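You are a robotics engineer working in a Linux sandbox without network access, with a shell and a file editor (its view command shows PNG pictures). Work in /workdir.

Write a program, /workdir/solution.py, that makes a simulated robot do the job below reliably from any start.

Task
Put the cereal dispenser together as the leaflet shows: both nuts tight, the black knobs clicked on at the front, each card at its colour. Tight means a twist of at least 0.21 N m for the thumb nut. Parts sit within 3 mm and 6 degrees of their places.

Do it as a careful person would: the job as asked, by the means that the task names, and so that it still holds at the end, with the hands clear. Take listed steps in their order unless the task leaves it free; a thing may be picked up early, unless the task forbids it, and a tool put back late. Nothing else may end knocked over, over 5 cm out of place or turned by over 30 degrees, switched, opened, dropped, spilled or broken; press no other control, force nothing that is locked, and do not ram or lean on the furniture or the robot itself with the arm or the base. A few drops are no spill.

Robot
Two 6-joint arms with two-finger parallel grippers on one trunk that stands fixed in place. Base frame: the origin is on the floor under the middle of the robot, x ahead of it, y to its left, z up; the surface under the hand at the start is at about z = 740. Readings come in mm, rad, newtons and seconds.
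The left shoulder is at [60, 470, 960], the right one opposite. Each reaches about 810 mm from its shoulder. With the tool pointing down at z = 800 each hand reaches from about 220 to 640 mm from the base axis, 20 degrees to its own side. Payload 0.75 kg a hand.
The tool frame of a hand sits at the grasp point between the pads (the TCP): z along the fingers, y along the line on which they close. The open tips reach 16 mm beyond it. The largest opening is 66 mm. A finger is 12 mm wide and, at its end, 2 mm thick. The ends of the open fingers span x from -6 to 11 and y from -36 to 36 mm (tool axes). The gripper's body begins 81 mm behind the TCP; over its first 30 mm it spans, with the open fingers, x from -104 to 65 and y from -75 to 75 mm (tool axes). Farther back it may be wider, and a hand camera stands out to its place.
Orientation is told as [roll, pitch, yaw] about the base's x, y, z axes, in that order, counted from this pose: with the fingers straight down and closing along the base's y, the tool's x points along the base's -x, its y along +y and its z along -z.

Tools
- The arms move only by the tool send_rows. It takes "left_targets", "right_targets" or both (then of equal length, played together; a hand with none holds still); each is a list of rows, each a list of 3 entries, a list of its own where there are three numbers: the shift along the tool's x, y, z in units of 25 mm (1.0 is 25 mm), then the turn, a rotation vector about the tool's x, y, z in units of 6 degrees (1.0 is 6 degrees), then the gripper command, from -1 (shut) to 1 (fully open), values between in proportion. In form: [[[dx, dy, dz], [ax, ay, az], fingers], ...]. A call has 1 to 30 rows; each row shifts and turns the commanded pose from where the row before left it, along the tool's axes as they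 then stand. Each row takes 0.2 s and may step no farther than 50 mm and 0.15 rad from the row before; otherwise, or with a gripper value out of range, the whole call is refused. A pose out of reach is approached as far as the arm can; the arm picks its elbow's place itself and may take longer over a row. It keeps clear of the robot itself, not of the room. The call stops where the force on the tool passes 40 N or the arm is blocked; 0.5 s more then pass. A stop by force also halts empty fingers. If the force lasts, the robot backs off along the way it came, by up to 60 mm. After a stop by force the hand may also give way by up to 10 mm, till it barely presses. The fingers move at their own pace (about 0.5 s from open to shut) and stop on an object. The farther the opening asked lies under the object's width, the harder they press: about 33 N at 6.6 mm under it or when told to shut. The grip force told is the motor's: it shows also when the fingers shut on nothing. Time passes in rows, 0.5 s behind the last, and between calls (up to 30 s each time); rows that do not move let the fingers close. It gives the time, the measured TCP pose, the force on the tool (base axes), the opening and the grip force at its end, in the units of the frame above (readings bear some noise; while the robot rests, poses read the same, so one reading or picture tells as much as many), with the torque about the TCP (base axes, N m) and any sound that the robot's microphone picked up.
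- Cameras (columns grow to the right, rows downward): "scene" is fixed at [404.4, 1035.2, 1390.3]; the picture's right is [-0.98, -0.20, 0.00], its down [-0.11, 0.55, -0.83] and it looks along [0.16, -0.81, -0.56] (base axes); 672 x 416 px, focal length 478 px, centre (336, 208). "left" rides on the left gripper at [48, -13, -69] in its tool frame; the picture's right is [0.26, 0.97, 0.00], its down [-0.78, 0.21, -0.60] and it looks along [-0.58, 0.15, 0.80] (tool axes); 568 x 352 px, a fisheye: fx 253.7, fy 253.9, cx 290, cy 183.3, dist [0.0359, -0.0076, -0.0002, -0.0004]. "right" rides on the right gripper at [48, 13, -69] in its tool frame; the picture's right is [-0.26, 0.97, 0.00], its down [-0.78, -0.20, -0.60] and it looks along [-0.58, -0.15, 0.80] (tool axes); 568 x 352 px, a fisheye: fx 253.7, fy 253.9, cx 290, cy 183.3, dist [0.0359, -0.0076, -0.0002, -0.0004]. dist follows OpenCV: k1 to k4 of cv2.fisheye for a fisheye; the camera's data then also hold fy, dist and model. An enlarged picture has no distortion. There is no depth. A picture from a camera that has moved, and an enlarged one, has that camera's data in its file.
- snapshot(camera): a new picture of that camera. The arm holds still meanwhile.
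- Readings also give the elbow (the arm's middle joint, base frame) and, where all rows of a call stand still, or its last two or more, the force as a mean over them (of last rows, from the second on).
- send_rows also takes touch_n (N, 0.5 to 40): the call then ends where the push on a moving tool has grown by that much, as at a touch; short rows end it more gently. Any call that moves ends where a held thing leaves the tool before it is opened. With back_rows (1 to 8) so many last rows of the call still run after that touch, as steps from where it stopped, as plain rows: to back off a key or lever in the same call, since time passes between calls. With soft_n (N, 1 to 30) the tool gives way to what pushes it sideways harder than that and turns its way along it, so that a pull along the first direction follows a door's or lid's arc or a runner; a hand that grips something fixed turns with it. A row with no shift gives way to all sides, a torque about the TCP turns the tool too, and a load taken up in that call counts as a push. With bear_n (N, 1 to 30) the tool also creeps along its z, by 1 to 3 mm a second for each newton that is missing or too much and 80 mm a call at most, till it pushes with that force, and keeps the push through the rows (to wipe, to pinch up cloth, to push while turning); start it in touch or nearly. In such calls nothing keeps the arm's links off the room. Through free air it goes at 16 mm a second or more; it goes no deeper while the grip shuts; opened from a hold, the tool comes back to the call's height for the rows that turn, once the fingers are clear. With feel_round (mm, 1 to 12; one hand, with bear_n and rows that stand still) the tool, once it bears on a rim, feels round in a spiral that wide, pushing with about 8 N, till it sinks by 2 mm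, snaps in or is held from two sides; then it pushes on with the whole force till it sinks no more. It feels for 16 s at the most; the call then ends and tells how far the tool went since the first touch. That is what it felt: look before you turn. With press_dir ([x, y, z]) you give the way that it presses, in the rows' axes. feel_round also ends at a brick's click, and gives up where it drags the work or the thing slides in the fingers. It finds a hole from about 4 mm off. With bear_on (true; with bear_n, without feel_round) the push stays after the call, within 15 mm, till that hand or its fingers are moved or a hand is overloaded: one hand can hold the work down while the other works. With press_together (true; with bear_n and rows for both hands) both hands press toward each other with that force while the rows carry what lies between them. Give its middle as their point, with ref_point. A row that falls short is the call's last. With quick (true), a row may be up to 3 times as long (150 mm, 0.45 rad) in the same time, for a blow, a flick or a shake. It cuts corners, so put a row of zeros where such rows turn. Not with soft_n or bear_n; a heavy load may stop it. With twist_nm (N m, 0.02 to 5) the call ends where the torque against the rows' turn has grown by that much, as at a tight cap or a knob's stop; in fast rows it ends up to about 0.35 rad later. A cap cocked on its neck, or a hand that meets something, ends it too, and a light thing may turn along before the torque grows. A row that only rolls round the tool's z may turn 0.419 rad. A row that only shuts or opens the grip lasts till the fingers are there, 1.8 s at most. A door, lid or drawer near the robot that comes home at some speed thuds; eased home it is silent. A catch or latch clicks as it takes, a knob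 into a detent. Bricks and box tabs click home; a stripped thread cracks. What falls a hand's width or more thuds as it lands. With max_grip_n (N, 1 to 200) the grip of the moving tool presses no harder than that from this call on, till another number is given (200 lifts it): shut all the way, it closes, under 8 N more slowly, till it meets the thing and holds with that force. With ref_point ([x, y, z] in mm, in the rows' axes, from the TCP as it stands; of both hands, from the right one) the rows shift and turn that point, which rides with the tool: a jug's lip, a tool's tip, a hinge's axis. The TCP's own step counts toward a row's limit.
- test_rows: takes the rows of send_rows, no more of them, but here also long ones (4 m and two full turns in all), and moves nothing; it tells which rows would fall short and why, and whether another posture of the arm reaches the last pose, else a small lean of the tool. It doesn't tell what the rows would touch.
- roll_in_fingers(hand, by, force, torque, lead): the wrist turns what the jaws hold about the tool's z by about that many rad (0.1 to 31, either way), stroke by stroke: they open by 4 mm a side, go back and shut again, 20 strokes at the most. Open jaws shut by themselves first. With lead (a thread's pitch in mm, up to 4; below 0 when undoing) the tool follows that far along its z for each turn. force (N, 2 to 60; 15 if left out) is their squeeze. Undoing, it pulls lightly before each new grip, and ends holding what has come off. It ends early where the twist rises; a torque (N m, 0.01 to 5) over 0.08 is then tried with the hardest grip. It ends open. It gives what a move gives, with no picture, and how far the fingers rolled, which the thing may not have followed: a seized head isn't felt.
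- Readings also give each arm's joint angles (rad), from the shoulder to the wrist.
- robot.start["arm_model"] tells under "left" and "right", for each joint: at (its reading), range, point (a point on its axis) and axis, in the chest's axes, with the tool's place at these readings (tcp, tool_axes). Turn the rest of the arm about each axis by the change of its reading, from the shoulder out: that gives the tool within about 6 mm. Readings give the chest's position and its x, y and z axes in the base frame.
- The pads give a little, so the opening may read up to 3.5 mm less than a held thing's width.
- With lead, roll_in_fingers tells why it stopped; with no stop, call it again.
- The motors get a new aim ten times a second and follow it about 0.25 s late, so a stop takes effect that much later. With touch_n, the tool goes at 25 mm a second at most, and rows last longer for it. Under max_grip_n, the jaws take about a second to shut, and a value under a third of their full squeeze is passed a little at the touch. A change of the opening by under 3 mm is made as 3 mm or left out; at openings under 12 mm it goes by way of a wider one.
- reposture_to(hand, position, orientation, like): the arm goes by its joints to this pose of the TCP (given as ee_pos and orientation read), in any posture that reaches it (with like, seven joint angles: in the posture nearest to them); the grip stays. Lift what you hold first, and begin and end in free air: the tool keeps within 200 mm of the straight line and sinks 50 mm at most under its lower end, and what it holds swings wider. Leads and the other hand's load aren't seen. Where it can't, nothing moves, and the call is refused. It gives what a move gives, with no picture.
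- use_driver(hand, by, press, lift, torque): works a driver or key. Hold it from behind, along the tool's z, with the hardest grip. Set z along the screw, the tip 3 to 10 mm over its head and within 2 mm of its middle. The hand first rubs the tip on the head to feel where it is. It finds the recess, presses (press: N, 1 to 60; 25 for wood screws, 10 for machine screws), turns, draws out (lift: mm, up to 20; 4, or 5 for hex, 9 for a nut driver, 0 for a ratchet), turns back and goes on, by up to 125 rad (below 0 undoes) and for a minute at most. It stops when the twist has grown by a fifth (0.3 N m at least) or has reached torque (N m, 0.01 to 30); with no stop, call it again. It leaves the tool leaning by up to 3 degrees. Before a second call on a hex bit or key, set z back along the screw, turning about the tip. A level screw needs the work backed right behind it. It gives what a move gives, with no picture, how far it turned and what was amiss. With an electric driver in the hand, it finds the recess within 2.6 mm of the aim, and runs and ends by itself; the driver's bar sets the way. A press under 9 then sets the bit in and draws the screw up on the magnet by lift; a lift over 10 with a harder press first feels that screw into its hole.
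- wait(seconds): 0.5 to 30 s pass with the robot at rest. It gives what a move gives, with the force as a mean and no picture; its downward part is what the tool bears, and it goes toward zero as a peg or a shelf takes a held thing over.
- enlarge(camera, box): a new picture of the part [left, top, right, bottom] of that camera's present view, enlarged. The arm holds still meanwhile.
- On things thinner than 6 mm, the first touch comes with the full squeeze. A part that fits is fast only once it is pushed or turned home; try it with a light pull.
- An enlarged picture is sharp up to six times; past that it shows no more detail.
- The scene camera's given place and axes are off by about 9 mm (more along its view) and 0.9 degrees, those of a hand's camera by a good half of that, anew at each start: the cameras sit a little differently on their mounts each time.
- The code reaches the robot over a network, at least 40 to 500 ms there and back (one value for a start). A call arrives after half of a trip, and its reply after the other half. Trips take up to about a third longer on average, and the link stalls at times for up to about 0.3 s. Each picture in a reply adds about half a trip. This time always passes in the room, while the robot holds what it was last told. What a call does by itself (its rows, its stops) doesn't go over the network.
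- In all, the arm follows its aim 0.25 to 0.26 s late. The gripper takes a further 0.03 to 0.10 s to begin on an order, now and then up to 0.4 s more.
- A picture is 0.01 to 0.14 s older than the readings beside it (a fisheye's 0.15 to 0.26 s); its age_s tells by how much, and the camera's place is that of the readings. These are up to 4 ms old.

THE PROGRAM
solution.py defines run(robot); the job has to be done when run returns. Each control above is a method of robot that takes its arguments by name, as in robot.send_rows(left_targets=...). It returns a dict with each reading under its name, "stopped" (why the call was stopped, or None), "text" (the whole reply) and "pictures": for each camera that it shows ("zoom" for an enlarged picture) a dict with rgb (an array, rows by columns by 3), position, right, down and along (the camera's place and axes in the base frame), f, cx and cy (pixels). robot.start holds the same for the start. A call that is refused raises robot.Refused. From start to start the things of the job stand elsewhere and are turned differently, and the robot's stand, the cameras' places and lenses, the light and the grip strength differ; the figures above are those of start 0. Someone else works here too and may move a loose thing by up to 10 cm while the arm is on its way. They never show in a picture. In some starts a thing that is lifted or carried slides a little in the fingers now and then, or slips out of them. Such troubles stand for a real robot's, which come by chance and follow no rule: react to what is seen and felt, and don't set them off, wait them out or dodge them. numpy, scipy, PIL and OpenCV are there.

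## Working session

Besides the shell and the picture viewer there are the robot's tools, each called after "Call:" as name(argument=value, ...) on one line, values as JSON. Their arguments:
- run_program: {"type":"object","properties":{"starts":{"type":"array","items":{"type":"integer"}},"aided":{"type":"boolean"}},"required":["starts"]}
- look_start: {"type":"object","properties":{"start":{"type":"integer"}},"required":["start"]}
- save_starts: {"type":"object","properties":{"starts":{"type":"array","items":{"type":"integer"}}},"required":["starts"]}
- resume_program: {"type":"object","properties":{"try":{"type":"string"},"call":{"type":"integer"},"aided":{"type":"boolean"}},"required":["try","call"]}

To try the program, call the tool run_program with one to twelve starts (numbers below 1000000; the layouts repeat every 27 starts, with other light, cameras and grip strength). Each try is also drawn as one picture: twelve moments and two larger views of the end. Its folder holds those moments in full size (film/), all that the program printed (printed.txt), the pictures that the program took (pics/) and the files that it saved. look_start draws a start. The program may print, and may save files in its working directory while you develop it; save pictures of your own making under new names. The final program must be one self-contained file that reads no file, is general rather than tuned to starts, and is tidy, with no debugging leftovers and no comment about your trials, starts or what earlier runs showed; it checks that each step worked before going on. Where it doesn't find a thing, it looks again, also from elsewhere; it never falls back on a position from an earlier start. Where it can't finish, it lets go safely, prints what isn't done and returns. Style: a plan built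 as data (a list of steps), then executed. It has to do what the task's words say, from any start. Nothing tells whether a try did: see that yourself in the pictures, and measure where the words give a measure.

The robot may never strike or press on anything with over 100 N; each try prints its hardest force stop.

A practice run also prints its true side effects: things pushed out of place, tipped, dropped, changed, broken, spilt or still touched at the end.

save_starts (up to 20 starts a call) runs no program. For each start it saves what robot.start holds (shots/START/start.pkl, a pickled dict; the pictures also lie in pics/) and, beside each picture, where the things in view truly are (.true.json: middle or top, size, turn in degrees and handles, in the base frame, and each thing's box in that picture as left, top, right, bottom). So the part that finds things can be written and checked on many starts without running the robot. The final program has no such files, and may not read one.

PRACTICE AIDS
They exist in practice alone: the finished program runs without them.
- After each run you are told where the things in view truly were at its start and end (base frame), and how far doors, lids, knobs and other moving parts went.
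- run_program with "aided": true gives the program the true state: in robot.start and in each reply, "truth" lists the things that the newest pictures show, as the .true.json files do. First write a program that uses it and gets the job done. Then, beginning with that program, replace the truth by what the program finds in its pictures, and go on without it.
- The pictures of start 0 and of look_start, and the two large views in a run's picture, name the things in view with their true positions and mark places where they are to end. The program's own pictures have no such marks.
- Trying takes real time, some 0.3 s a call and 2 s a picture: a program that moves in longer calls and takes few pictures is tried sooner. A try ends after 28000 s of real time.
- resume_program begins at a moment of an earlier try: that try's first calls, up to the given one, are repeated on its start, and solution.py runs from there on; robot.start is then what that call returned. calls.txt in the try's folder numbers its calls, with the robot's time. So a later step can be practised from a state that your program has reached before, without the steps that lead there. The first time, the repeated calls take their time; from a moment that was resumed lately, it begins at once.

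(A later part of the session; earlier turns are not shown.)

```bash
cd /workdir; cat src/g_room.py src/l_nuts.py src/m_knobs.py
```

```text
# ------------------------------------------------------------------------------------------------
# Clearance and travel. The room is a map of heights, so the way straight up from a clear pose is clear.
# ------------------------------------------------------------------------------------------------

LEEWAY = 55.0       # what the arms keep between them
TALLEST = 98.0      # of the loose things, any of which may have been moved unseen


class Trouble(Exception):
    """A step went wrong in a way that trying it again may mend."""


class Grid:
    """Square cells over all of the table."""
    CORNER, EXTENT = np.array([0.0, -900.0]), np.array([1080.0, 1800.0])

    def __init__(self, cell):
        self.cell, self.size = cell, np.rint(self.EXTENT / cell).astype(int)

    def cells(self, points):
        return np.clip(np.rint((points[..., :2] - self.CORNER) / self.cell).astype(np.int32), 0, self.size - 1)

    def read(self, image, points):
        cells = self.cells(points)
        return image[..., cells[..., 0], cells[..., 1]]

    def paint(self, image, points, value):
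        """Fill the points' convex hull."""
        return cv2.fillConvexPoly(image, cv2.convexHull(self.cells(points)[:, ::-1].astype(np.int32)), value)


class Room:
    GRID = Grid(3.0)

    def __init__(self, w, arm, touched=(), gone=(), alone=False):
        """The room as this arm finds it, or would without the other. Its fingers may meet the touched things."""
        self.arm, self.other = arm, []
        other = w.other(arm)
        if not alone:
            self.expect(other, other.q)
        gone = [*gone, arm.held, other.held]
        self.loose = cv2.dilate(self.heights(w.bodies(gone)), cv2.getStructuringElement(cv2.MORPH_ELLIPSE, (9, 9)))
        self.tight = cv2.dilate(self.heights(w.bodies([*gone, *touched])), np.ones((3, 3), np.uint8))

    def expect(self, other, q):
        """Also keep clear of the other arm at these joint readings."""
        self.other += other.bodies(q, other.width)
        if other.held:
            self.other.append((other.held.kind.shape, other.tool(q) @ other.held.local))

    def heights(self, bodies):
        top = np.full(self.GRID.size, TABLE, np.float32)
        for hull in sorted((apply(T, h) for shape, T in bodies for h in shape.hulls), key=lambda h: h[:, 2].max()):
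            self.GRID.paint(top, hull, float(hull[:, 2].max()))
        top[:50] = TABLE + 100      # the robot's own stand, and the arm's foot on it
        return self.GRID.paint(top, circle(self.arm.shoulder, 90), TABLE + 170)

    def above(self, heights, points):
        return float((points[:, 2] - self.GRID.read(heights, points)).min())

    def points(self, q, width):
        """Points on the fingers, on the palm and forearm, and on the load."""
        jaws, palm, _, _, forearm = self.arm.bodies(q, width)
        held = self.arm.held
        return (apply(jaws[1], jaws[0].skin(7)), np.vstack([apply(T, shape.skin(22)) for shape, T in (palm, forearm)]),
                apply(jaws[1] @ held.local, held.kind.shape.skin(14)) if held else np.zeros((0, 3)))

    def leeway(self, q, width):
        """How far the arm is from the other one, at least; up to 100."""
        fingers, rest, load = self.points(q, width)
        points = np.vstack([fingers[::4], rest, load])
        distances = [100.0]
        for shape, T in self.other:
            near = points[norm(points - apply(T, shape.middle), axis=1) < shape.radius + 100]
            distances += [float(shape.distance(apply(inv(T), near)).min())] if len(near) else []
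        return min(distances)

    def clear(self, q, width, travelling=False):
        """Whether the arm is clear of the things; when travelling, well clear, with its load."""
        fingers, rest, load = self.points(q, width)
        if travelling:
            points = np.vstack([rest, fingers[::2], load])
            return points[:, 2].min() >= TABLE + TALLEST + 10 and self.above(self.loose, points) >= 16
        return self.above(self.tight, fingers) >= 0.5 and self.above(self.loose, rest) >= 4

    def passable(self, a, b, width, leeway):
        count = 2 + int(np.abs((b - a) * [1, 1, 1, 0.5, 0.5, 0.35]).max() / 0.035)
        path = [a + (b - a) * k / (count - 1) for k in sorted(range(count), key=lambda k: (k % 4 != 2, k))]
        return all(self.clear(q, width, True) and self.leeway(q, width) >= leeway for q in path)


def rising(arm, q, height):
    """Joint readings on the way up from q; where the arm can't go straight up, the hand draws back too."""
    path, T = [q], arm.tool(q)
    inward = unit((arm.shoulder - T[:3, 3]) * [1, 1, 0])
    for _ in range(round(height / 15)):
        for back in (0, 5, 12, 25):
            step = arm.solve(shifted(T, 15 * UP + back * inward))
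            if step is not None and np.abs(step - path[-1]).max() < 0.5:
                break
        else:
            step = path[-1] - [0, 0.03, 0, 0, 0, 0]
        path.append(step)
        T = arm.tool(step)
    return path


def route(w, arm, goal, width, leeway=LEEWAY):
    """A clear way for the arm to the goal's joint readings: up, across and down."""
    room = Room(w, arm)
    if room.leeway(goal, width) < leeway:
        return None
    leeway = min(leeway, room.leeway(arm.q, width)) - 4
    ends = [rising(arm, q, 330) for q in (arm.q, goal)]
    lowest = [next((k for k, q in enumerate(path) if room.clear(q, width, True)), None) for path in ends]
    if None in lowest:
        return None
    home = arm.solve(parked(arm))
    for extra, detour in itertools.product((0, 2, 4, 7, 10, 14, 19), (False, True)):
        up, down = (path[:max(k, min(k + extra, extra + 2)) + 1] for path, k in zip(ends, lowest))
        across = [up[-1], down[-1]]
        if detour:
            if extra < 7:
                continue
            across[1:1] = [np.r_[q[0], home[1:3], q[3:]] for q in across]
        if (all(room.passable(a, b, width, leeway) for a, b in zip(across, across[1:]))
                and all(room.leeway(q, width) >= leeway for q in up + down)):
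            return up[1:] + across[1:-1] + down[::-1]
    return None


def parked(arm):
    return pose((300, arm.shoulder[1], 1050), aimed(0))


def move(arm, path, speed, **how):
    """Follow the path, and raise Trouble if the robot stops short."""
    if path is None:
        raise Trouble("a pose is out of reach")
    stopped = arm.follow(path, speed, **how)
    if stopped:
        raise Trouble(f"the {arm.side} arm stopped: {stopped}")


def travel(w, arm, T, opening=None, leeway=LEEWAY):
    """Take the tool to T over all things, sending the other arm out of the way if need be."""
    goal = arm.solve(T)
    if goal is None:
        raise Trouble("a pose is out of reach")
    if np.abs(goal - arm.q).max() < 0.02 and opening in (None, arm.opening):
        return
    width = max(arm.width, opening or 0)
    if arm.lost:
        room, path = Room(w, arm), rising(arm, arm.q, 330)
        free = next((k for k, q in enumerate(path) if room.clear(q, width, True)), 4)
        move(arm, path[1:free + 3], 100, learn=False)
        arm.restate()
    path = route(w, arm, goal, width, leeway)
    other = w.other(arm)
    if path is None and apart(other.T, parked(other))[0] > 30 and apart(T, parked(arm))[0] > 1:
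        travel(w, other, parked(other))
        path = route(w, arm, goal, width, leeway)
    if path is None:
        raise Trouble("no clear way was found")
    if opening is not None and opening != arm.opening and len(path) > 5 and arm.T[2, 3] < TABLE + 290:
        move(arm, path[:4], 200, learn=False)
        path = path[4:]
    move(arm, path, 220 if arm.held else 300, opening=opening)


def make_room(w, arm, path):
    """Send the other arm away if it is near where this one is to go."""
    room, other = Room(w, arm), w.other(arm)
    if min(room.leeway(q, WIDE) for q in path) < LEEWAY:
        travel(w, other, parked(other))


def slide(arm, T, speed=60.0, **how):
    """Take the tool straight to T."""
    move(arm, arm.line(arm.q, T), speed, **how)


def gazing(arm, eye, point):
    """The tool's pose at which its camera is at the eye and has the point in the clear."""
    ray = np.asarray(point, float) - eye
    R = aimed(math.atan2(ray[1], ray[0]) + 8 * DEG * arm.sign, angle_between(ray, -UP) - 17 * DEG)
    return pose(eye - R @ arm.camera.local[:3, 3], R)
# ------------------------------------------------------------------------------------------------
# Screwing a thumb nut down, stroke by stroke, and measuring the twist that it ends with.
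# ------------------------------------------------------------------------------------------------

STROKE = 7 * math.pi / 8        # how far the wrist rolls either way from its middle
FREE_RUN = 2 * math.pi * THREAD / PITCH - 1.6       # how far a nut is sure to turn before it meets the bridge
TWIST = 0.28        # N m, beyond the wrist's own friction


def round_nut(nut, yaw):
    """The tool's pose with the nut between the pads."""
    R = nut.parent.T[:3, :3] @ aimed(yaw - yaw_of(nut.parent.T))
    return pose(apply(nut.T, (0, 0, 10)) - R @ CENTRED, R)


def take_hold(w, arm, nut):
    """With the open fingers round the nut, wind the wrist back, centre it anew and grip."""
    arm.jog(np.zeros(6), learn=False)
    arm.roll(-STROKE - arm.sign * arm.aim[5], 0.41)
    w.loosen(nut.parent, ON_TABLE[0], 0.4 * ON_TABLE[1])
    if max(observe(w, [nut.parent, *w.of(BRIDGE), nut], nut.middle, 45, [arm, None])[0][1:]) < 0.35:
        raise Trouble("the nut was not seen on its stud")
    T = round_nut(nut, yaw_of(arm.T @ pose(R=DOWN)))
    miss = twist_of(inv(T) @ arm.T, CENTRED)
    if norm(miss[:2]) > 1 or abs(miss[2]) > 1.5 or norm(miss[3:5]) > 1.3 * DEG:
        arm.poise(T, CENTRED, 5, tolerance=0.6, tries=4)
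        arm.lower(arm.T[2, 3] - T[2, 3])
    if not 24 < arm.grip(0) < 30:
        raise Trouble("the fingers missed the nut")
    arm.lower(0.6)
    note("hold nut", (twist_of(inv(T) @ arm.T, CENTRED) * [1, 1, 1, 57, 57, 57]).round(1), arm.width, arm.squeeze, "turned", round(nut.turned, 2))  #dbg


def stroke(arm, nut, felt):
    """Turn the nut on till the stroke ends, it is tight or the fingers slip. Gives the most twist that it took.

    Near the end it goes in small steps, and the torques felt after them are added to the list."""
    start, twist, biting = arm.T, 0.0, 0
    while (left := STROKE - arm.sign * arm.aim[5]) > 0.05:
        before, step = arm.q[5], min(left, max(0.07, FREE_RUN - nut.turned))
        stopped = arm.roll(step, 0.3, **({"twist_nm": 0.22} if step > 0.3 else {}))
        turn = min(arm.sign * (arm.q[5] - before), FREE_RUN + 1.6 - nut.turned)
        nut.turned, nut.local = nut.turned + turn, nut.local @ pose((0, 0, -PITCH * turn / 2 / math.pi))
        if step < 0.1:
            felt.append(-arm.torque @ arm.T[:3, 2])
            twist = max(twist, felt[-1] - np.clip(np.median(felt[:9]), 0.05, 0.16))
            biting += twist > 0.1
        note("twist", round(step, 2), round(nut.turned, 2), round(-arm.torque @ arm.T[:3, 2], 2), round(twist, 2), arm.width, (twist_of(inv(start) @ arm.T, CENTRED)[:3]).round(1), level=2)  #dbg
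        if stopped or twist >= TWIST or biting > 9 or norm((arm.T - start)[:2, 3]) > 3.5 or arm.width < 24:
            break
    return twist


def tighten(w, nut):
    """Screw down a nut that sits on its stud. Gives the twist that it was left with."""
    arm = w.nearer(nut.middle)
    poses = [shifted(round_nut(nut, yaw), 30 * UP) for yaw in ALL_ROUND]
    reached = [(q, T) for T in poses if (q := arm.solve(T)) is not None]
    if not reached:
        raise Trouble("the nut is out of reach")
    make_room(w, arm, [q for q, _ in reached[::2]])
    T = min(reached, key=lambda way: abs(arm.sign * way[0][5] + 2.4))[1]
    travel(w, arm, T, 44)
    w.loosen(nut.parent, ON_TABLE[0], 0.4 * ON_TABLE[1])
    observe(w, [nut.parent, *w.of(BRIDGE), nut], nut.middle, 70, [arm, None])
    slide(arm, shifted(round_nut(nut, yaw_of(T @ pose(R=DOWN))), 4 * UP), 50)
    twist, felt = 0.0, []
    for _ in range(12):
        take_hold(w, arm, nut)
        twist = max(twist, stroke(arm, nut, felt))
        arm.grip(44)
        note("stroke", round(twist, 2), round(nut.turned, 2))  #dbg
        if twist >= TWIST:
            break
    slide(arm, shifted(arm.T, 35 * UP), 70, learn=False)
    w.loosen(nut.parent, 2 * ON_TABLE[0], ON_TABLE[1])
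    if twist < TWIST - 0.04:
        raise Trouble("the nut is not tight")
    return twist
# ------------------------------------------------------------------------------------------------
# Clicking a knob on: one hand slips it onto the shaft, the other holds against the shaft's far end.
# ------------------------------------------------------------------------------------------------

STIFFNESS = np.array([160, 600, 450, 150, 200, 60]) * 1e3       # of the joints, in N mm per rad
SHAFT = 81.0


def slip_on(w, arm, seat, cameras):
    """Bring the knob up to spots ever farther round the shaft's end, till it slips on."""
    knob, heard = arm.held, arm.snaps
    for k, spot in enumerate(spots(12, 0.8)):
        if k % 3 == 0:
            line_up(w, arm, seat, cameras, seat.depth + 9)
        T = holding_at(knob, seat, seat.depth + 4, spot)
        slide(arm, T, 25)
        arm.settle(T, 0.6, knob.local[:3, 3], 3)
        note("before", spot, (offset(knob, seat) * [1, 1, 1, 57, 57, 57]).round(2))  #dbg
        out = push_in(arm, seat, spot, 4)
        if arm.snaps > heard or (out < 6 and check_fit(w, arm, seat, cameras)[2] < 7):
            return
        draw_off(arm, seat)
    raise Trouble("the knob didn't go onto its shaft")


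def draw_off(arm, seat):
    slide(arm, holding_at(arm.held, seat, seat.depth + 11, offset(arm.held, seat)[:2]), 40, learn=False)


def backed_off(T, seat, by):
    """The pose of the propping tool that far from the shaft's end, and drawn back along its fingers."""
    return shifted(T, by * unit(seat.inward - T[:3, 2]))


def propping(w, arm, seat):
    """The easiest pose of the tool at which the shut fingers meet the far end of the knob's shaft."""
    room, end = Room(w, arm), seat.out(SOCKET - SHAFT)[:3, 3]
    corners, ways = np.vstack(jaws_shape(0).hulls), []
    for swing, tilt, roll in itertools.product((14, 18, 23, 30, 40, 55), (90, 80, 70, 60, 45), ALL_ROUND):
        R = aimed(math.atan2(*seat.inward[1::-1]) + arm.sign * (90 + swing) * DEG, tilt * DEG) @ rz(roll)
        first = corners[np.argmin(corners @ R.T @ seat.inward)]
        T = pose(end - R @ first, R)
        cost = first[2] > 15 and strain(arm, [backed_off(T, seat, back) for back in (18, 0, 30)], room, 0)
        if cost and room.leeway(arm.solve(T), 0) > 35:
            ways.append((cost + 2 * (1 + R[:, 2] @ seat.inward), T))
    if not ways:
        raise Trouble("no hand gets behind the wheel")
    return cheapest(ways)[0][1]


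def prop(w, arm, seat):
    """Set the shut fingers against the far end of the shaft."""
    local = inv(seat.T) @ propping(w, arm, seat)
    arm.grip(0)
    move(arm, route(w, arm, arm.solve(backed_off(seat.T @ local, seat, 30)), 0, 30), 220)
    observe(w, [*w.of(STAND), seat.base], seat.base.middle, 70, [arm, None])
    slide(arm, backed_off(seat.T @ local, seat, 12), 40)
    near = seat.out(-7) @ local
    if arm.solve(near) is not None:
        slide(arm, near, 30)
        arm.settle(near, 1.0, tries=2)
    slide(arm, seat.T @ local, 25, learn=False)


def press_together(w, pushes):
    """Press with both hands, each its own way, harder and harder till a snap is heard. Tells whether one was."""
    starts, heard = {arm: arm.q for arm in pushes}, sum(arm.snaps for arm in pushes)
    yielding = {arm: arm.slopes(apply(arm.T, PAD))[:3, :6].T @ way / STIFFNESS for arm, way in pushes.items()}

    def slack():
        return {arm: arm.q + arm.lead(arm.q, np.zeros(6)) for arm in pushes}

    def send(aims, count):
        reply = w.robot.send_rows(**{f"{arm.side}_targets": arm.rows(np.linspace(arm.aim, aim, count + 1)[1:], arm.opening)
                                     for arm, aim in aims.items()})
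        for arm in pushes:
            arm.read(reply)
            arm.way, arm.goal = np.zeros(6), arm.q
            if reply["stopped"]:
                arm.lose_aim()
        return reply["stopped"]

    aims = slack()
    for _ in range(13):
        aims = {arm: aims[arm] + 3 * yielding[arm] + 0.6 * (starts[arm] - arm.q) * (np.arange(6) > 0) for arm in pushes}
        stopped = send(aims, 2)
        note("press", *[f"{arm.side} aim {(1000 * (arm.aim - arm.q)).round()} dx {(arm.T - arm.tool(starts[arm]))[:3, 3].round(1)} F {arm.force}" for arm in pushes], level=2)  #dbg
        if stopped or sum(arm.snaps for arm in pushes) > heard:
            break
    note("pressed", _, stopped)  #dbg
    send(slack(), 6)
    return sum(arm.snaps for arm in pushes) > heard


def press_home(w, arm, seat):
    """Have the other hand hold against the shaft while the knob is pressed on."""
    helper = w.other(arm)
    prop(w, helper, seat)
    clicked = any(press_together(w, {arm: seat.inward, helper: -seat.inward}) for _ in range(3))
    slide(helper, backed_off(helper.T, seat, 25), 50, learn=False)
    if not clicked:
        raise Trouble("the knob didn't click")


def click_on(w, arm, seat):
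    """Click the knob in the hand onto its shaft, and leave the wheel in the middle of its chute."""
    knob, cameras, heard = arm.held, bring_over(w, arm, seat), arm.snaps
    try:
        slip_on(w, arm, seat, cameras)
        if arm.snaps == heard:
            press_home(w, arm, seat)
    except Trouble:
        if arm.snaps == heard:
            draw_off(arm, seat)
            raise
    with contextlib.suppress(Trouble):
        check_fit(w, arm, seat, cameras)
        arm.settle(holding_at(knob, seat, 0), 0.8, knob.local[:3, 3], 2)
        note("centred", (offset(knob, seat) * [1, 1, 1, 57, 57, 57]).round(2))  #dbg
    let_go(w, arm, seat)
    confirm(w, arm, knob, cameras)
```

```bash
cd /workdir; W=220 dev/lg 034_start49 'chute|wheel|TROUBLE|SHORT' | head -70
```

```text
== 034_start49
[42 82s] drags (-1, ([548., -52., -22.]), ['bridge']) (-1, ([507., 45., -50.]), ['bridge', 'wheel', 'pan', 'hopper']) (1, ([434., 1., -92.]), ['bridge', 'wheel', 'pan', 'hopper'])
[64 128s] drags (-1, ([548., -52., -22.]), []) (-1, ([507., 45., -50.]), ['wheel', 'pan', 'hopper']) (1, ([434., 1., -92.]), ['wheel', 'pan', 'hopper'])
[85 161s] drags (-1, ([510., 46., -48.]), ['wheel', 'pan', 'hopper']) (1, ([434., 1., -92.]), ['wheel', 'pan', 'hopper'])
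[107 200s] drags (-1, ([510., 46., -48.]), ['wheel', 'hopper']) (1, ([434., 1., -92.]), ['wheel', 'hopper'])
[130 229s] drags (-1, ([510., 46., -48.]), ['wheel']) (1, ([434., 1., -92.]), ['wheel'])
[130 229s] aside wheel ((6.3), 'left', 0, ([312., -56.]), [], True)
[140 242s] gripped wheel left tilt 0 miss 0.7 width 23.5 of 24.6 32.8
[142 244s] in hand wheel [0.7 -0.2 0.4 1.2 0. -0.2] [0.55]
[144 249s] in hand wheel [0.7 -0.2 0.2 1.4 -0.1 -0.2] [0.65]
[688 1016s] STEP 11 first chute in the bridge
[688 1016s] ways chute 393 (1.1, 'right', 20, ([447., -49.])) None
[700 1036s] gripped chute right tilt 20 miss 0.5 width 57.0 of 58 33.1
[703 1038s] in hand chute [-0.6 0. -1.2 0.1 -0.1 -0.4] [0.56]
[707 1048s] in hand chute [-0.8 -0. -1. 0.2 0.1 -0.2] [0.63 0.75 0.57]
[707 1048s] check fit chute [0.25 -2.89 47.15 -0.96 -0.34 -1.01]
[710 1051s] in hand chute [-0.7 -0. -1. 0.1 0.1 -0.2] [0.65 0.7 0.6 ]
[710 1051s] check fit chute [-1.64 -1.9 28.69 -0.49 0.42 -0.35]
[723 1065s] in hand chute [-0.9 -0.1 -0.9 0.1 -0.1 -0.2] [0.59 0.78 0.59]
[723 1065s] check fit chute [-0.21 -1.21 -0.13 -0.43 -0.15 -0.21]
[727 1069s] placed chute [-0.22 -0.59 -0.19 -0.01 0.07 -0.14] 0.63
[727 1069s] STEP 12 second chute in the bridge
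[727 1069s] ways chute 212 (0.7, 'left', 10, ([443., 67.])) None
[736 1084s] gripped chute left tilt 10 miss 0.4 width 57.0 of 58 33.2
[739 1086s] in hand chute [-0.4 -0.1 -0.1 -0.1 -0.2 -0.4] [0.61]
[745 1100s] in hand chute [-0.6 -0.1 -0.1 0.1 -0.1 -0.3] [0.69 0.72 0.59]
[745 1100s] check fit chute [-2.89 -1.07 44.26 -0.27 0.36 -0.18]
[749 1103s] in hand chute [-0.6 -0.1 -0.1 0.2 -0.1 -0.4] [0.67 0.7 0.61]
[749 1103s] check fit chute [0.84 -4.08 30.37 -0.82 -0.37 0.19]
[761 1116s] in hand chute [-0.5 -0.1 -0.1 0.1 -0.1 -0.4] [0.7 0.73 0.59]
[761 1116s] check fit chute [0.59 0.47 -0.23 0.05 0.02 -0.01]
[766 1121s] placed chute [0.57 0.42 -0.09 0.07 -0.11 0.05] 0.65
[766 1121s] STEP 13 first wheel in its chute
[766 1121s] ways wheel 8 (1.5, 'right', 20, ([438., -49.])) None
[775 1134s] gripped wheel right tilt 20 miss 1.3 width 23.8 of 24.6 33.3
[777 1136s] in hand wheel [1.1 0.2 -0.2 -0. -0.1 1. ] [0.54]
[782 1149s] in hand wheel [1. 0.1 -0.3 -0.2 0.2 1. ] [0.67 0.67 0.51]
[782 1149s] check fit wheel [1.68 1.72 76.66 1.12 0. -0.57]
[785 1152s] in hand wheel [1.1 0.1 -0.4 -0.6 0.4 0.9] [0.65 0.65 0.46]
[785 1152s] check fit wheel [0.03 -1.13 50.19 -0.2 0. -0.29]
[800 1169s] in hand wheel [1.2 0. -0.8 -0.9 0.2 0.9] [0.6 0.66 0.44]
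[800 1169s] check fit wheel [-0.52 -0.48 0.53 -0.04 0. -0.04]
[805 1174s] placed wheel [-0.31 -0.65 -0.11 -0.3 -0. -0.14] 0.45
[805 1174s] STEP 14 second wheel in its chute
[805 1174s] ways wheel 12 (4.7, 'right', 50, ([433., 67.])) None
[816 1192s] gripped wheel right tilt 50 miss 1.7 width 23.5 of 24.6 33.2
[819 1194s] in hand wheel [-0.4 -0.1 -0.4 -1.5 0.7 1.7] [0.59]
[824 1210s] in hand wheel [-0.3 -0.1 -0.3 -1.5 0.4 1.6] [0.5 0.71 0.59]
[824 1210s] check fit wheel [-1.55 1.58 65.86 0.65 0. -0.01]
[827 1212s] in hand wheel [-0.3 -0.1 -0.5 -1.5 0.4 1.7] [0.58 0.67 0.59]
[827 1212s] check fit wheel [0.87 -1.3 51.64 -0.35 -0. 0.2 ]
[867 1265s] in hand wheel [-0.4 -0.1 -0.4 -1.7 0.8 1.8] [0.48 0.62 0.61]
[867 1265s] check fit wheel [-0.21 -2.6 52.4 0.44 0. -0.06]
[904 1318s] in hand wheel [-0.3 -0. -0.5 -1.8 0.8 2. ] [0.54 0.66 0.58]
[904 1318s] check fit wheel [-0.28 0.46 53.03 -0.27 0. 0.05]
[946 1376s] in hand wheel [-0.3 -0. -0.6 -1.8 0.9 2.2] [0.52 0.67 0.58]
[946 1376s] check fit wheel [-0.6 1.6 52.25 -0.01 0. -0.21]
[987 1432s] in hand wheel [-0.3 -0. -0.5 -2. 0.7 2.3] [0.6 0.71 0.61]
[987 1432s] check fit wheel [-1.73 8.06 56.07 1.92 0. 0.2 ]
[990 1434s] in hand wheel [-0.3 -0. -0.5 -1.9 0.8 2.3] [0.54 0.67 0.6 ]
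[990 1434s] check fit wheel [0.22 -0.32 51.05 -0.38 -0. -0.11]
[1027 1486s] in hand wheel [-0.5 -0. -0.6 -2.2 0.6 2.4] [0.53 0.62 0.58]
[1027 1486s] check fit wheel [0.01 1.72 53.51 0.04 0. 0.26]
[1045 1510s] TROUBLE second wheel in its chute a pose is out of reach
[1047 1512s] ways wheel 1 (2.1, 'right', 50, ([434., 67.])) None
[1047 1512s] TROUBLE second wheel in its chute a pose is out of reach
[1049 1514s] ways wheel 1 (2.1, 'right', 50, ([434., 67.])) None
[1049 1514s] TROUBLE second wheel in its chute a pose is out of reach
[1051 1516s] ways wheel 1 (2.1, 'right', 50, ([434., 67.])) None
[1051 1516s] TROUBLE second wheel in its chute a pose is out of reach
```

```bash
cd /workdir; W=220 dev/lg 034_start35 'STEP|pan|TROUBLE|SHORT' | head -50; cat src/f_world.py
```

```text
== 034_start35
[0 0s] STEP 0 finding the parts
[42 83s] bri[415,-102,0,84] sta[571,-48,0,-86] lid[483,373,0,51] chu[336,225,0,165] lid[680,-452,0,8] chu[539,-317,0,88] rac[493,-424,0,-94] whe[374,-296,0,-103] whe[424,105,0,-75] pan[308,-56,0,97] lea[717,205,0,-88] ho
[42 83s] STEP 1 stand within reach
[42 83s] drags (-1, ([493., 9., -57.]), ['bridge', 'wheel', 'hopper']) (1, ([430., 0., -90.]), ['bridge', 'wheel', 'pan', 'hopper'])
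[85 153s] drags (-1, ([519., -44., -60.]), ['wheel']) (-1, ([488., 7., -59.]), ['wheel']) (1, ([430., 0., -90.]), ['wheel', 'pan'])
[104 179s] drags (-1, ([519., -44., -60.]), []) (-1, ([488., 7., -59.]), []) (1, ([430., 0., -90.]), ['pan'])
[122 204s] drags (-1, ([493., 9., -57.]), []) (1, ([430., 0., -90.]), ['pan'])
[144 237s] drags (1, ([428., -0., -89.]), ['pan'])
[144 237s] aside pan ((4.9), 'left', 0, ([564., 184.]), [], True)
[155 256s] gripped pan left tilt 0 miss 0.6 width 55.0 of 55 25.9
[158 257s] in hand pan [-1.7 -0.1 1.1 2.7 -0.6 1.1] [0.54]
[160 263s] in hand pan [-3.8 0. 2.5 0.7 -0.1 0.8] [0.52]
[202 330s] bri[360,-379,0,90] sta[428,-1,0,-90] lid[483,373,0,51] chu[336,225,0,165] lid[681,-451,0,8] chu[539,-316,0,88] rac[491,-424,0,-94] whe[456,-320,0,-15] whe[324,340,0,-120] pan[562,184,0,135] lea[717,205,0,-88] 
[202 330s] STEP 2 crumb pan in its recess
[202 330s] ways pan 2 None ((6.0), 'left', 0, ([312., -56.]))
[213 348s] gripped pan left tilt 0 miss 2.6 width 55.0 of 55 26.1
[215 350s] in hand pan [-5.3 -0.1 1.7 -0.2 -0.6 -0. ] [0.67]
[218 360s] in hand pan [-3.7 -0. -2.6 -1.4 -0.1 -0.4] [0.56]
[224 367s] ways pan 21 (0.8, 'left', 20, ([448., -1.])) None
[234 380s] gripped pan left tilt 20 miss 1.3 width 55.1 of 55 26.6
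[237 381s] in hand pan [-0.4 0.8 -0.9 1.1 -0.1 -0.2] [0.57]
[242 391s] in hand pan [-3.5 0.7 -5.9 0.7 -0.3 -0.3] [0.57 0.6 ]
[242 391s] check fit pan [-2.16 0. 30.51 -0.23 0.19 0.34]
[246 394s] in hand pan [-3.3 0.8 -6.9 0.5 -0.1 -0.3] [0.67 0.63]
[246 394s] check fit pan [0.94 1.08 11.12 -0. -0.47 0.06]
[271 421s] in hand pan [-3.3 0.7 -6.1 0.6 -0.6 -0.3] [0.63 0.62]
[271 421s] check fit pan [-1.25 -1.81 10.12 -0.09 0.32 -0.14]
[296 448s] in hand pan [-3.1 0.7 -7. 0.3 -0.3 -0.2] [0.67 0.65]
[296 448s] check fit pan [2.67 -1.72 5.49 -0.31 -1.11 -0. ]
[300 450s] in hand pan [-3.2 0.9 -7.1 0.7 -0.3 -0.1] [0.61 0.61]
[300 450s] check fit pan [-0.11 -3.52 11.12 -0.35 -0.64 -0.14]
[315 465s] in hand pan [-3. 0.9 -7.1 0.8 -0.7 -0.3] [0.67 0.61]
[315 465s] check fit pan [0.19 -1.53 5.26 -0.59 0.26 -0.19]
[324 473s] in hand pan [-3.2 0.9 -7.3 0.7 -0.5 -0.4] [0.69 0.62]
[324 473s] check fit pan [0.06 -0.57 9.37 -0.16 -0.06 -0.02]
[338 488s] in hand pan [-2.8 0.9 -7.3 0.7 -0.5 -0.3] [0.67 0.64]
[338 488s] check fit pan [0.94 -1.79 5.44 -0.21 -0.17 -0.16]
[351 500s] in hand pan [-3.2 0.9 -7.1 1. -1.9 -0.1] [0.63 0.61]
[351 500s] check fit pan [-0.78 0.79 12.67 0.57 0.72 -0.18]
[378 530s] in hand pan [-3.6 0.8 -7.2 1.5 -1.6 -0.3] [0.63 0.58]
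[378 530s] check fit pan [-3.84 -0.38 17.29 -0.58 0.81 0.21]
[382 532s] in hand pan [-3.3 0.9 -7.6 1.6 -1.7 -0.3] [0.66 0.61]
[382 532s] check fit pan [0.3 -0.56 10.37 -0.05 0.12 -0.15]
[400 554s] TROUBLE crumb pan in its recess the pan didn't go into its place
[402 557s] ways pan 1 (0.3, 'left', 20, ([448., -1.])) None
[406 560s] in hand pan [-3.9 0.8 -7.3 1.2 -1.8 -0.2] [0.58 0.59]
[406 560s] check fit pan [0.41 -0.05 22.3 -0.18 0.06 -0.07]
[410 562s] in hand pan [-3.9 0.8 -7.6 1.2 -1.8 -0.1] [0.61 0.6 ]
[410 562s] check fit pan [0.3 0.14 11.57 0.01 0.15 0.17]
# ------------------------------------------------------------------------------------------------
# What the program believes: one Kalman filter over the arms' errors, the cameras and the things.
# ------------------------------------------------------------------------------------------------

ON_TABLE = np.array([1.0, 1.0, 0.0]), np.array([0.0, 0.0, 1.0])     # how a resting thing can shift and turn


class Thing(Frame):
    seat = grip = None      # where it has been put, and how it is or was held
    missing = done = False
    turned = 0.0            # how far a nut has been screwed on

    def __init__(self, kind):
        super().__init__()
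        self.kind = kind

    @property
    def body(self):
        return self.kind.shape, self.T

    @property
    def middle(self):
        return apply(self.T, self.kind.shape.middle)

    @property
    def footprint(self):
        return self.kind.footprint(self.T)


def doubts(shift, turn):
    return np.r_[np.broadcast_to(shift, 3), np.broadcast_to(turn, 3) * DEG]


class World:
    def __init__(self, robot):
        self.robot = robot
        self.arms = self.left, self.right = Arm(robot, "left"), Arm(robot, "right")
        self.scene = Frame()
        self.mounts = {arm.side: inv(arm.reading) @ View(robot.start["pictures"][arm.side]).told for arm in self.arms}
        self.reset()

    def reset(self):
        """Know nothing but what the robot tells."""
        self.frames, self.P = [], np.zeros((0, 0))
        self.things, self.table = [], None
        self.gauged = dict.fromkeys(self.mounts, False)
        self.put(self.scene, None, View(self.robot.start["pictures"]["scene"]).told, (9, 9, 16), 0.9)
        for arm in self.arms:
            arm.nudge(-arm.errors)
            self.admit(arm, ARM_DOUBT)
            self.put(arm.camera, arm, arm.T @ self.mounts[arm.side], (4.5, 4.5, 9), 0.45)

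    def block(self, frame):
        first = sum(f.size for f in self.frames[:self.frames.index(frame)])
        return slice(first, first + frame.size)

    def admit(self, frame, sigmas):
        """Give the frame these standard deviations, unrelated to all else."""
        if frame not in self.frames:
            self.frames.append(frame)
            self.P = np.pad(self.P, (0, frame.size))
        at = self.block(frame)
        self.P[at], self.P[:, at] = 0, 0
        self.P[at, at] = np.diag(np.square(sigmas))

    def put(self, frame, parent, T, shift, turn):
        """Believe the frame to be at T and to ride with the parent, within mm and degrees in its own axes."""
        frame.parent, frame.local = parent, T if parent is None else inv(parent.T) @ T
        self.admit(frame, doubts(shift, turn))

    def rest(self, thing, T, shift, turn):
        """Believe the thing to stand on the table at T."""
        self.put(thing, None, on_table(T[0, 3], T[1, 3], yaw_of(T)), shift * ON_TABLE[0] + [0, 0, 0.2],
                 turn * ON_TABLE[1] + [0.05, 0.05, 0])
        thing.seat = None
        if thing not in self.things:
            self.things.append(thing)
        return thing

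    def loosen(self, frame, shift, turn, about=None):
        """Allow that the frame has moved by about so many mm and degrees, in its own axes or in these."""
        at = self.block(frame)
        self.P[at, at] += spread(np.eye(4) if about is None else inv(frame.T) @ about, shift, turn, np.zeros(3))

    def stray(self, arm):
        """The more an arm has moved since the last picture, the less is known of how it strays."""
        moved = np.abs(arm.q - arm.looked_from).max()
        if moved > 0.002:
            kept = 0.85 * math.exp(-moved / 0.5)
            at = slice(self.block(arm).stop - 6, self.block(arm).stop)
            self.P[at] *= kept
            self.P[:, at] *= kept
            self.P[at, at] += np.diag((1 - kept ** 2) * STRAY ** 2)
            arm.nudge(np.r_[np.zeros(18), (kept - 1) * arm.errors[18:]])
            arm.looked_from = arm.q

    def slopes(self, frame, pivot):
        H = np.zeros((6, len(self.P)))
        while frame is not None:
            if frame in self.frames:
                H[:, self.block(frame)] = frame.slopes(pivot)
            frame = frame.parent
        return H

    def doubt(self, frame, other, pivot):
        """The covariance of the frame's pose as seen from the other, and its slopes."""
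        H = self.slopes(frame, pivot) - self.slopes(other, pivot)
        return H @ self.P @ H.T, H

    def learn(self, H, found, floor):
        """Take in a fit, trusting it no more than to the floor's standard deviations."""
        S = H @ self.P @ H.T + np.diag(floor ** 2)
        gain = self.P @ H.T @ np.linalg.inv(np.eye(6) + found.info @ S)
        change = gain @ found.twist
        self.P -= gain @ found.info @ H @ self.P
        self.P = (self.P + self.P.T) / 2
        for frame in self.frames:
            frame.nudge(change[self.block(frame)])

    def of(self, kind):
        return [thing for thing in self.things if thing.kind is kind]

    def riding(self, thing):
        """The things that sit on this one, directly or not."""
        return [t for child in self.things if child.parent is thing for t in (child, *self.riding(child))]

    def other(self, arm):
        return self.left if arm is self.right else self.right

    def nearer(self, point):
        return min(self.arms, key=lambda arm: norm(arm.shoulder - point))

    def bodies(self, but=()):
        return [thing.body for thing in self.things if thing not in but]

    def view(self, picture, arm=None):
        """A view of the picture that was just taken by this arm's camera, or by the scene camera."""
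        for each in self.arms:
            self.stray(each)
        view = View(picture, arm.camera if arm else self.scene)
        if arm:
            view.q, view.stray = arm.q, arm.errors[18:]
        for each in self.arms:
            bodies = each.bodies(each.q, each.width)
            view.blinds += [(shape, inv(view.T) @ T) for shape, T in (bodies[:1] if each is arm else bodies)]
        return view

    def recall(self, view):
        """Bring a view's pose up to date, also if its arm has moved on since."""
        arm = view.camera.parent
        view.T = view.camera.T if arm is None else arm.tool(view.q + view.stray - arm.errors[18:]) @ view.camera.local
        return view

    @contextlib.contextmanager
    def back_at(self, view):
        """Within this, the view's arm counts as being where it took the picture."""
        arm = view.camera.parent or self.left
        now, arm.q = arm.q, arm.q if view.q is None else view.q
        self.stray(arm)
        view.stray = arm.errors[18:]
        yield self.recall(view)
        view.stray, arm.q = arm.errors[18:], now

    def sight(self, view, things, least=0.3, floor=0.15, **effort):
        """Fit the things, which move as one, to the view, and learn from it if their edges match."""
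        with self.back_at(view):
            pivot = np.mean([thing.middle for thing in things], 0)
            cov, H = self.doubt(things[0], view.camera, pivot)
            floors = floor * np.r_[[1.0] * 3, [1 / things[0].kind.shape.radius] * 3]
            found = fit([view], [thing.body for thing in things], pivot, 1.5 * cov + np.diag(4 * floors ** 2),
                        self.bodies(things), **effort)
            if found.match >= least and found.count >= 20:
                self.learn(H, found, floors)
        return found

    def anchor(self, view, thing, T):
        """Take in that the view, as it is posed now, shows the thing at about T, far from where it was expected."""
        seen, before = inv(view.T) @ T, self.P
        for _ in range(4):
            with self.back_at(view):
                self.P, pivot = before.copy(), thing.middle
                info = np.diag(doubts(1.5, 0.8) ** -2)
                twist = twist_of(view.T @ seen @ inv(thing.T), pivot)
                self.learn(self.doubt(thing, view.camera, pivot)[1], Fit(None, info, info @ twist, 1, 0), np.zeros(6))
```

```bash
cd /workdir; cat dev/stub.py; sed -n 1,200p dev/harness.py; ls runs/034_start49 | grep -v '^v0\|^v1\|^case' | head -40
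```

```text
import sys
sys.path.insert(0,'/workdir/dev')
from harness import *
def run(robot):
    drive(robot)
from lib import *
import lib,io,traceback
class Counter:
    def __init__(s,robot,n0=0): s._r=robot; s.start=robot.start; s.Refused=robot.Refused; s.n=n0; s.t=0; s.truth=None
    def __getattr__(s,k):
        f=getattr(s._r,k)
        def g(**kw):
            r=f(**kw); s.n+=1; s.t=r.get('time',s.t)
            if r.get('truth'): s.truth=r['truth']
            if 'out of reach' in r['text']: note('SHORT',[l for l in r['text'].split('\n') if 'out of reach' in l])
            if r.get('stopped') or k=='roll_in_fingers' or 'ound' in r['text'].split('\n')[0]: note('CALL',k,r.get('stopped'),'|',' '.join(l for l in r['text'].split('\n') if not l.startswith(('left_','right_','chest','time')))[:300])
            if r.get('heard'): note('SOUND',k,repr(r['heard']))
            return r
        return g
KINDS={k:v for k,v in vars(lib).items() if isinstance(v,Kind)}
class P(pickle.Pickler):
    def persistent_id(s,o):
        if isinstance(o,Counter): return 'robot'
        if isinstance(o,Kind): return next((k for k,v in KINDS.items() if v is o),None)
def save(w,name):
    P(open(name,'wb')).dump((w,w.robot.start))
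def restore(name,robot):
    class U(pickle.Unpickler):
        def persistent_load(s,i): return robot if i=='robot' else KINDS[i]
    w,start=U(open(name,'rb')).load(); robot.start=start
    return w
def begin(robot,resume=None,n0=0):
    c=Counter(robot,n0); lib.DEV['robot']=c; lib.DEV['log']=open('log.txt','w',buffering=1)
    if resume: return restore(resume,c)
    c.start={k:v for k,v in robot.start.items()}
    return World(c)
import re
def brief(w): return ' '.join(f'{t.kind.name[:3]}{np.r_[t.T[:3,3]-[0,0,740],yaw_of(t.T)/DEG].round().astype(int).tolist()}'.replace(' ','') for t in w.things)
def drive(robot,upto=None,frm=None,after=None):
    """frm=(run, index of the last step done)"""
    start=re.search(r'start(\d+)',os.getcwd()).group(1); first=0
    if frm:
        f=glob.glob(f'/workdir/runs/{frm[0]:03d}_start{start}*/state_{frm[1]}_*.pkl')[0]; first=frm[1]+1
        w=begin(robot,f,int(f.rsplit('_',1)[1][:-4]))
    else: w=begin(robot)
    try:
        for k,step in list(enumerate(lib.PLAN))[first:upto]:
            note('STEP',k,step.name)
            if not perform(w,step): note('FAILED',k,step.name); break
            save(w,f'state_{k}_{w.robot.n}.pkl')
            if k<2: note(brief(w))
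        else:
            if after: after(w)
    except Exception: note('ERROR',traceback.format_exc())
    note('END',brief(w))
    if w.robot.truth: final(w)
    return w
def _case(w,things,views):
    for v in views:
        a=v.camera.parent
        if a and v.fisheye:
            d=apart(v.told,a.reading@w.mounts[a.side])
            if d[0]>.4: note('CREEP',a.side,round(d[0],2),round(d[1]*57,2),v.picture.get('age_s'))
    if not os.path.exists('/workdir/dev/KEEP'): return
    V=[(dict(v.picture,rgb=cv2.imencode('.jpg',v.rgb,[cv2.IMWRITE_JPEG_QUALITY,98,cv2.IMWRITE_JPEG_SAMPLING_FACTOR,cv2.IMWRITE_JPEG_SAMPLING_FACTOR_444])[1]),v.camera.parent) for v in views]
    P(open(f'case_{w.robot.n:04d}.pkl','wb')).dump((w,things,V))
lib.DEV['case']=_case
def case(f):
    class U(pickle.Unpickler):
        def persistent_load(s,i): return None if i=='robot' else KINDS[i]
    w,things,V=U(open(f,'rb')).load()
    return w,things,[w.view(dict(p,rgb=cv2.imdecode(p['rgb'],1)),a) for p,a in V]
_send=Arm.send
def _logged(s,rows,**o):
    q0=s.q; aim=s.aim; r=_send(s,rows,**o)
    pickle.dump(dict(n=s.robot.n,side=s.side,rows=len(rows),q0=q0,q=s.q,aim=aim,goal=s.goal,way=s.way.copy(),edges=s.edges.copy(),force=s.force,torque=s.reply[s.side+'_torque'],held=s.held and s.held.kind.name,by=[f.name for f in traceback.extract_stack()[-6:-1]],stopped=r,o=o),open('moves.pkl','ab'))
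    return r
Arm.send=_logged
def moves(d):
    f=open(f'/workdir/runs/{d}/moves.pkl','rb'); out=[]
    while True:
        try: out.append(pickle.load(f))
        except EOFError: return out
F=np.array([1,1,1,57,57,57])
def retry(w,fn):
    out=[]
    assert perform(w,Step('x',lambda w:out.append(fn())))
    return out[0]
def state(robot,run,k):
    start=re.search(r'start(\d+)',os.getcwd()).group(1)
    f=glob.glob(f'/workdir/runs/{run:03d}_start{start}*/state_{k}_*.pkl')[0]
    return begin(robot,f,int(f.rsplit('_',1)[1][:-4]))
def truth(w,*names): note('truth',*[(t['name'],t['centre'],t['yaw'],t['tilt'],t['foot_top_z']) for t in w.robot.truth or [] if any(n in t['name'] for n in names)])

def final(w):
    T=[]
    for cam in ('left','right','scene'):
        w.robot.snapshot(camera=cam); T+=[t for t in w.robot.truth if not any(t['name']==u['name'] and t['centre']==u['centre'] for u in T)]
    for box in ([250,150,450,300],):
        w.robot.enlarge(camera='scene',box=box); T+=[t for t in w.robot.truth if not any(t['name']==u['name'] and t['centre']==u['centre'] for u in T)]
    st=next(t for t in T if 'stand' in t['name']); R=rz(st['yaw']*DEG)
    note('FINAL',*[f"{t['name'].split()[-1]}{((np.array(t['centre'])-[*st['centre'][:2],740])@R).round().astype(int).tolist()}{int((t['yaw']-st['yaw']+45)%90-45)}/{t['tilt']}".replace(' ','') for t in sorted(T,key=lambda t:t['name']) if t is not st])
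calls.txt
film
film.png
log.txt
moves.pkl
pics
printed.txt
solution.py
state_0_42.pkl
state_10_688.pkl
state_11_727.pkl
state_12_766.pkl
state_13_805.pkl
state_1_245.pkl
state_2_298.pkl
state_3_306.pkl
state_4_342.pkl
state_5_376.pkl
state_6_418.pkl
state_7_460.pkl
state_8_493.pkl
state_9_573.pkl
```

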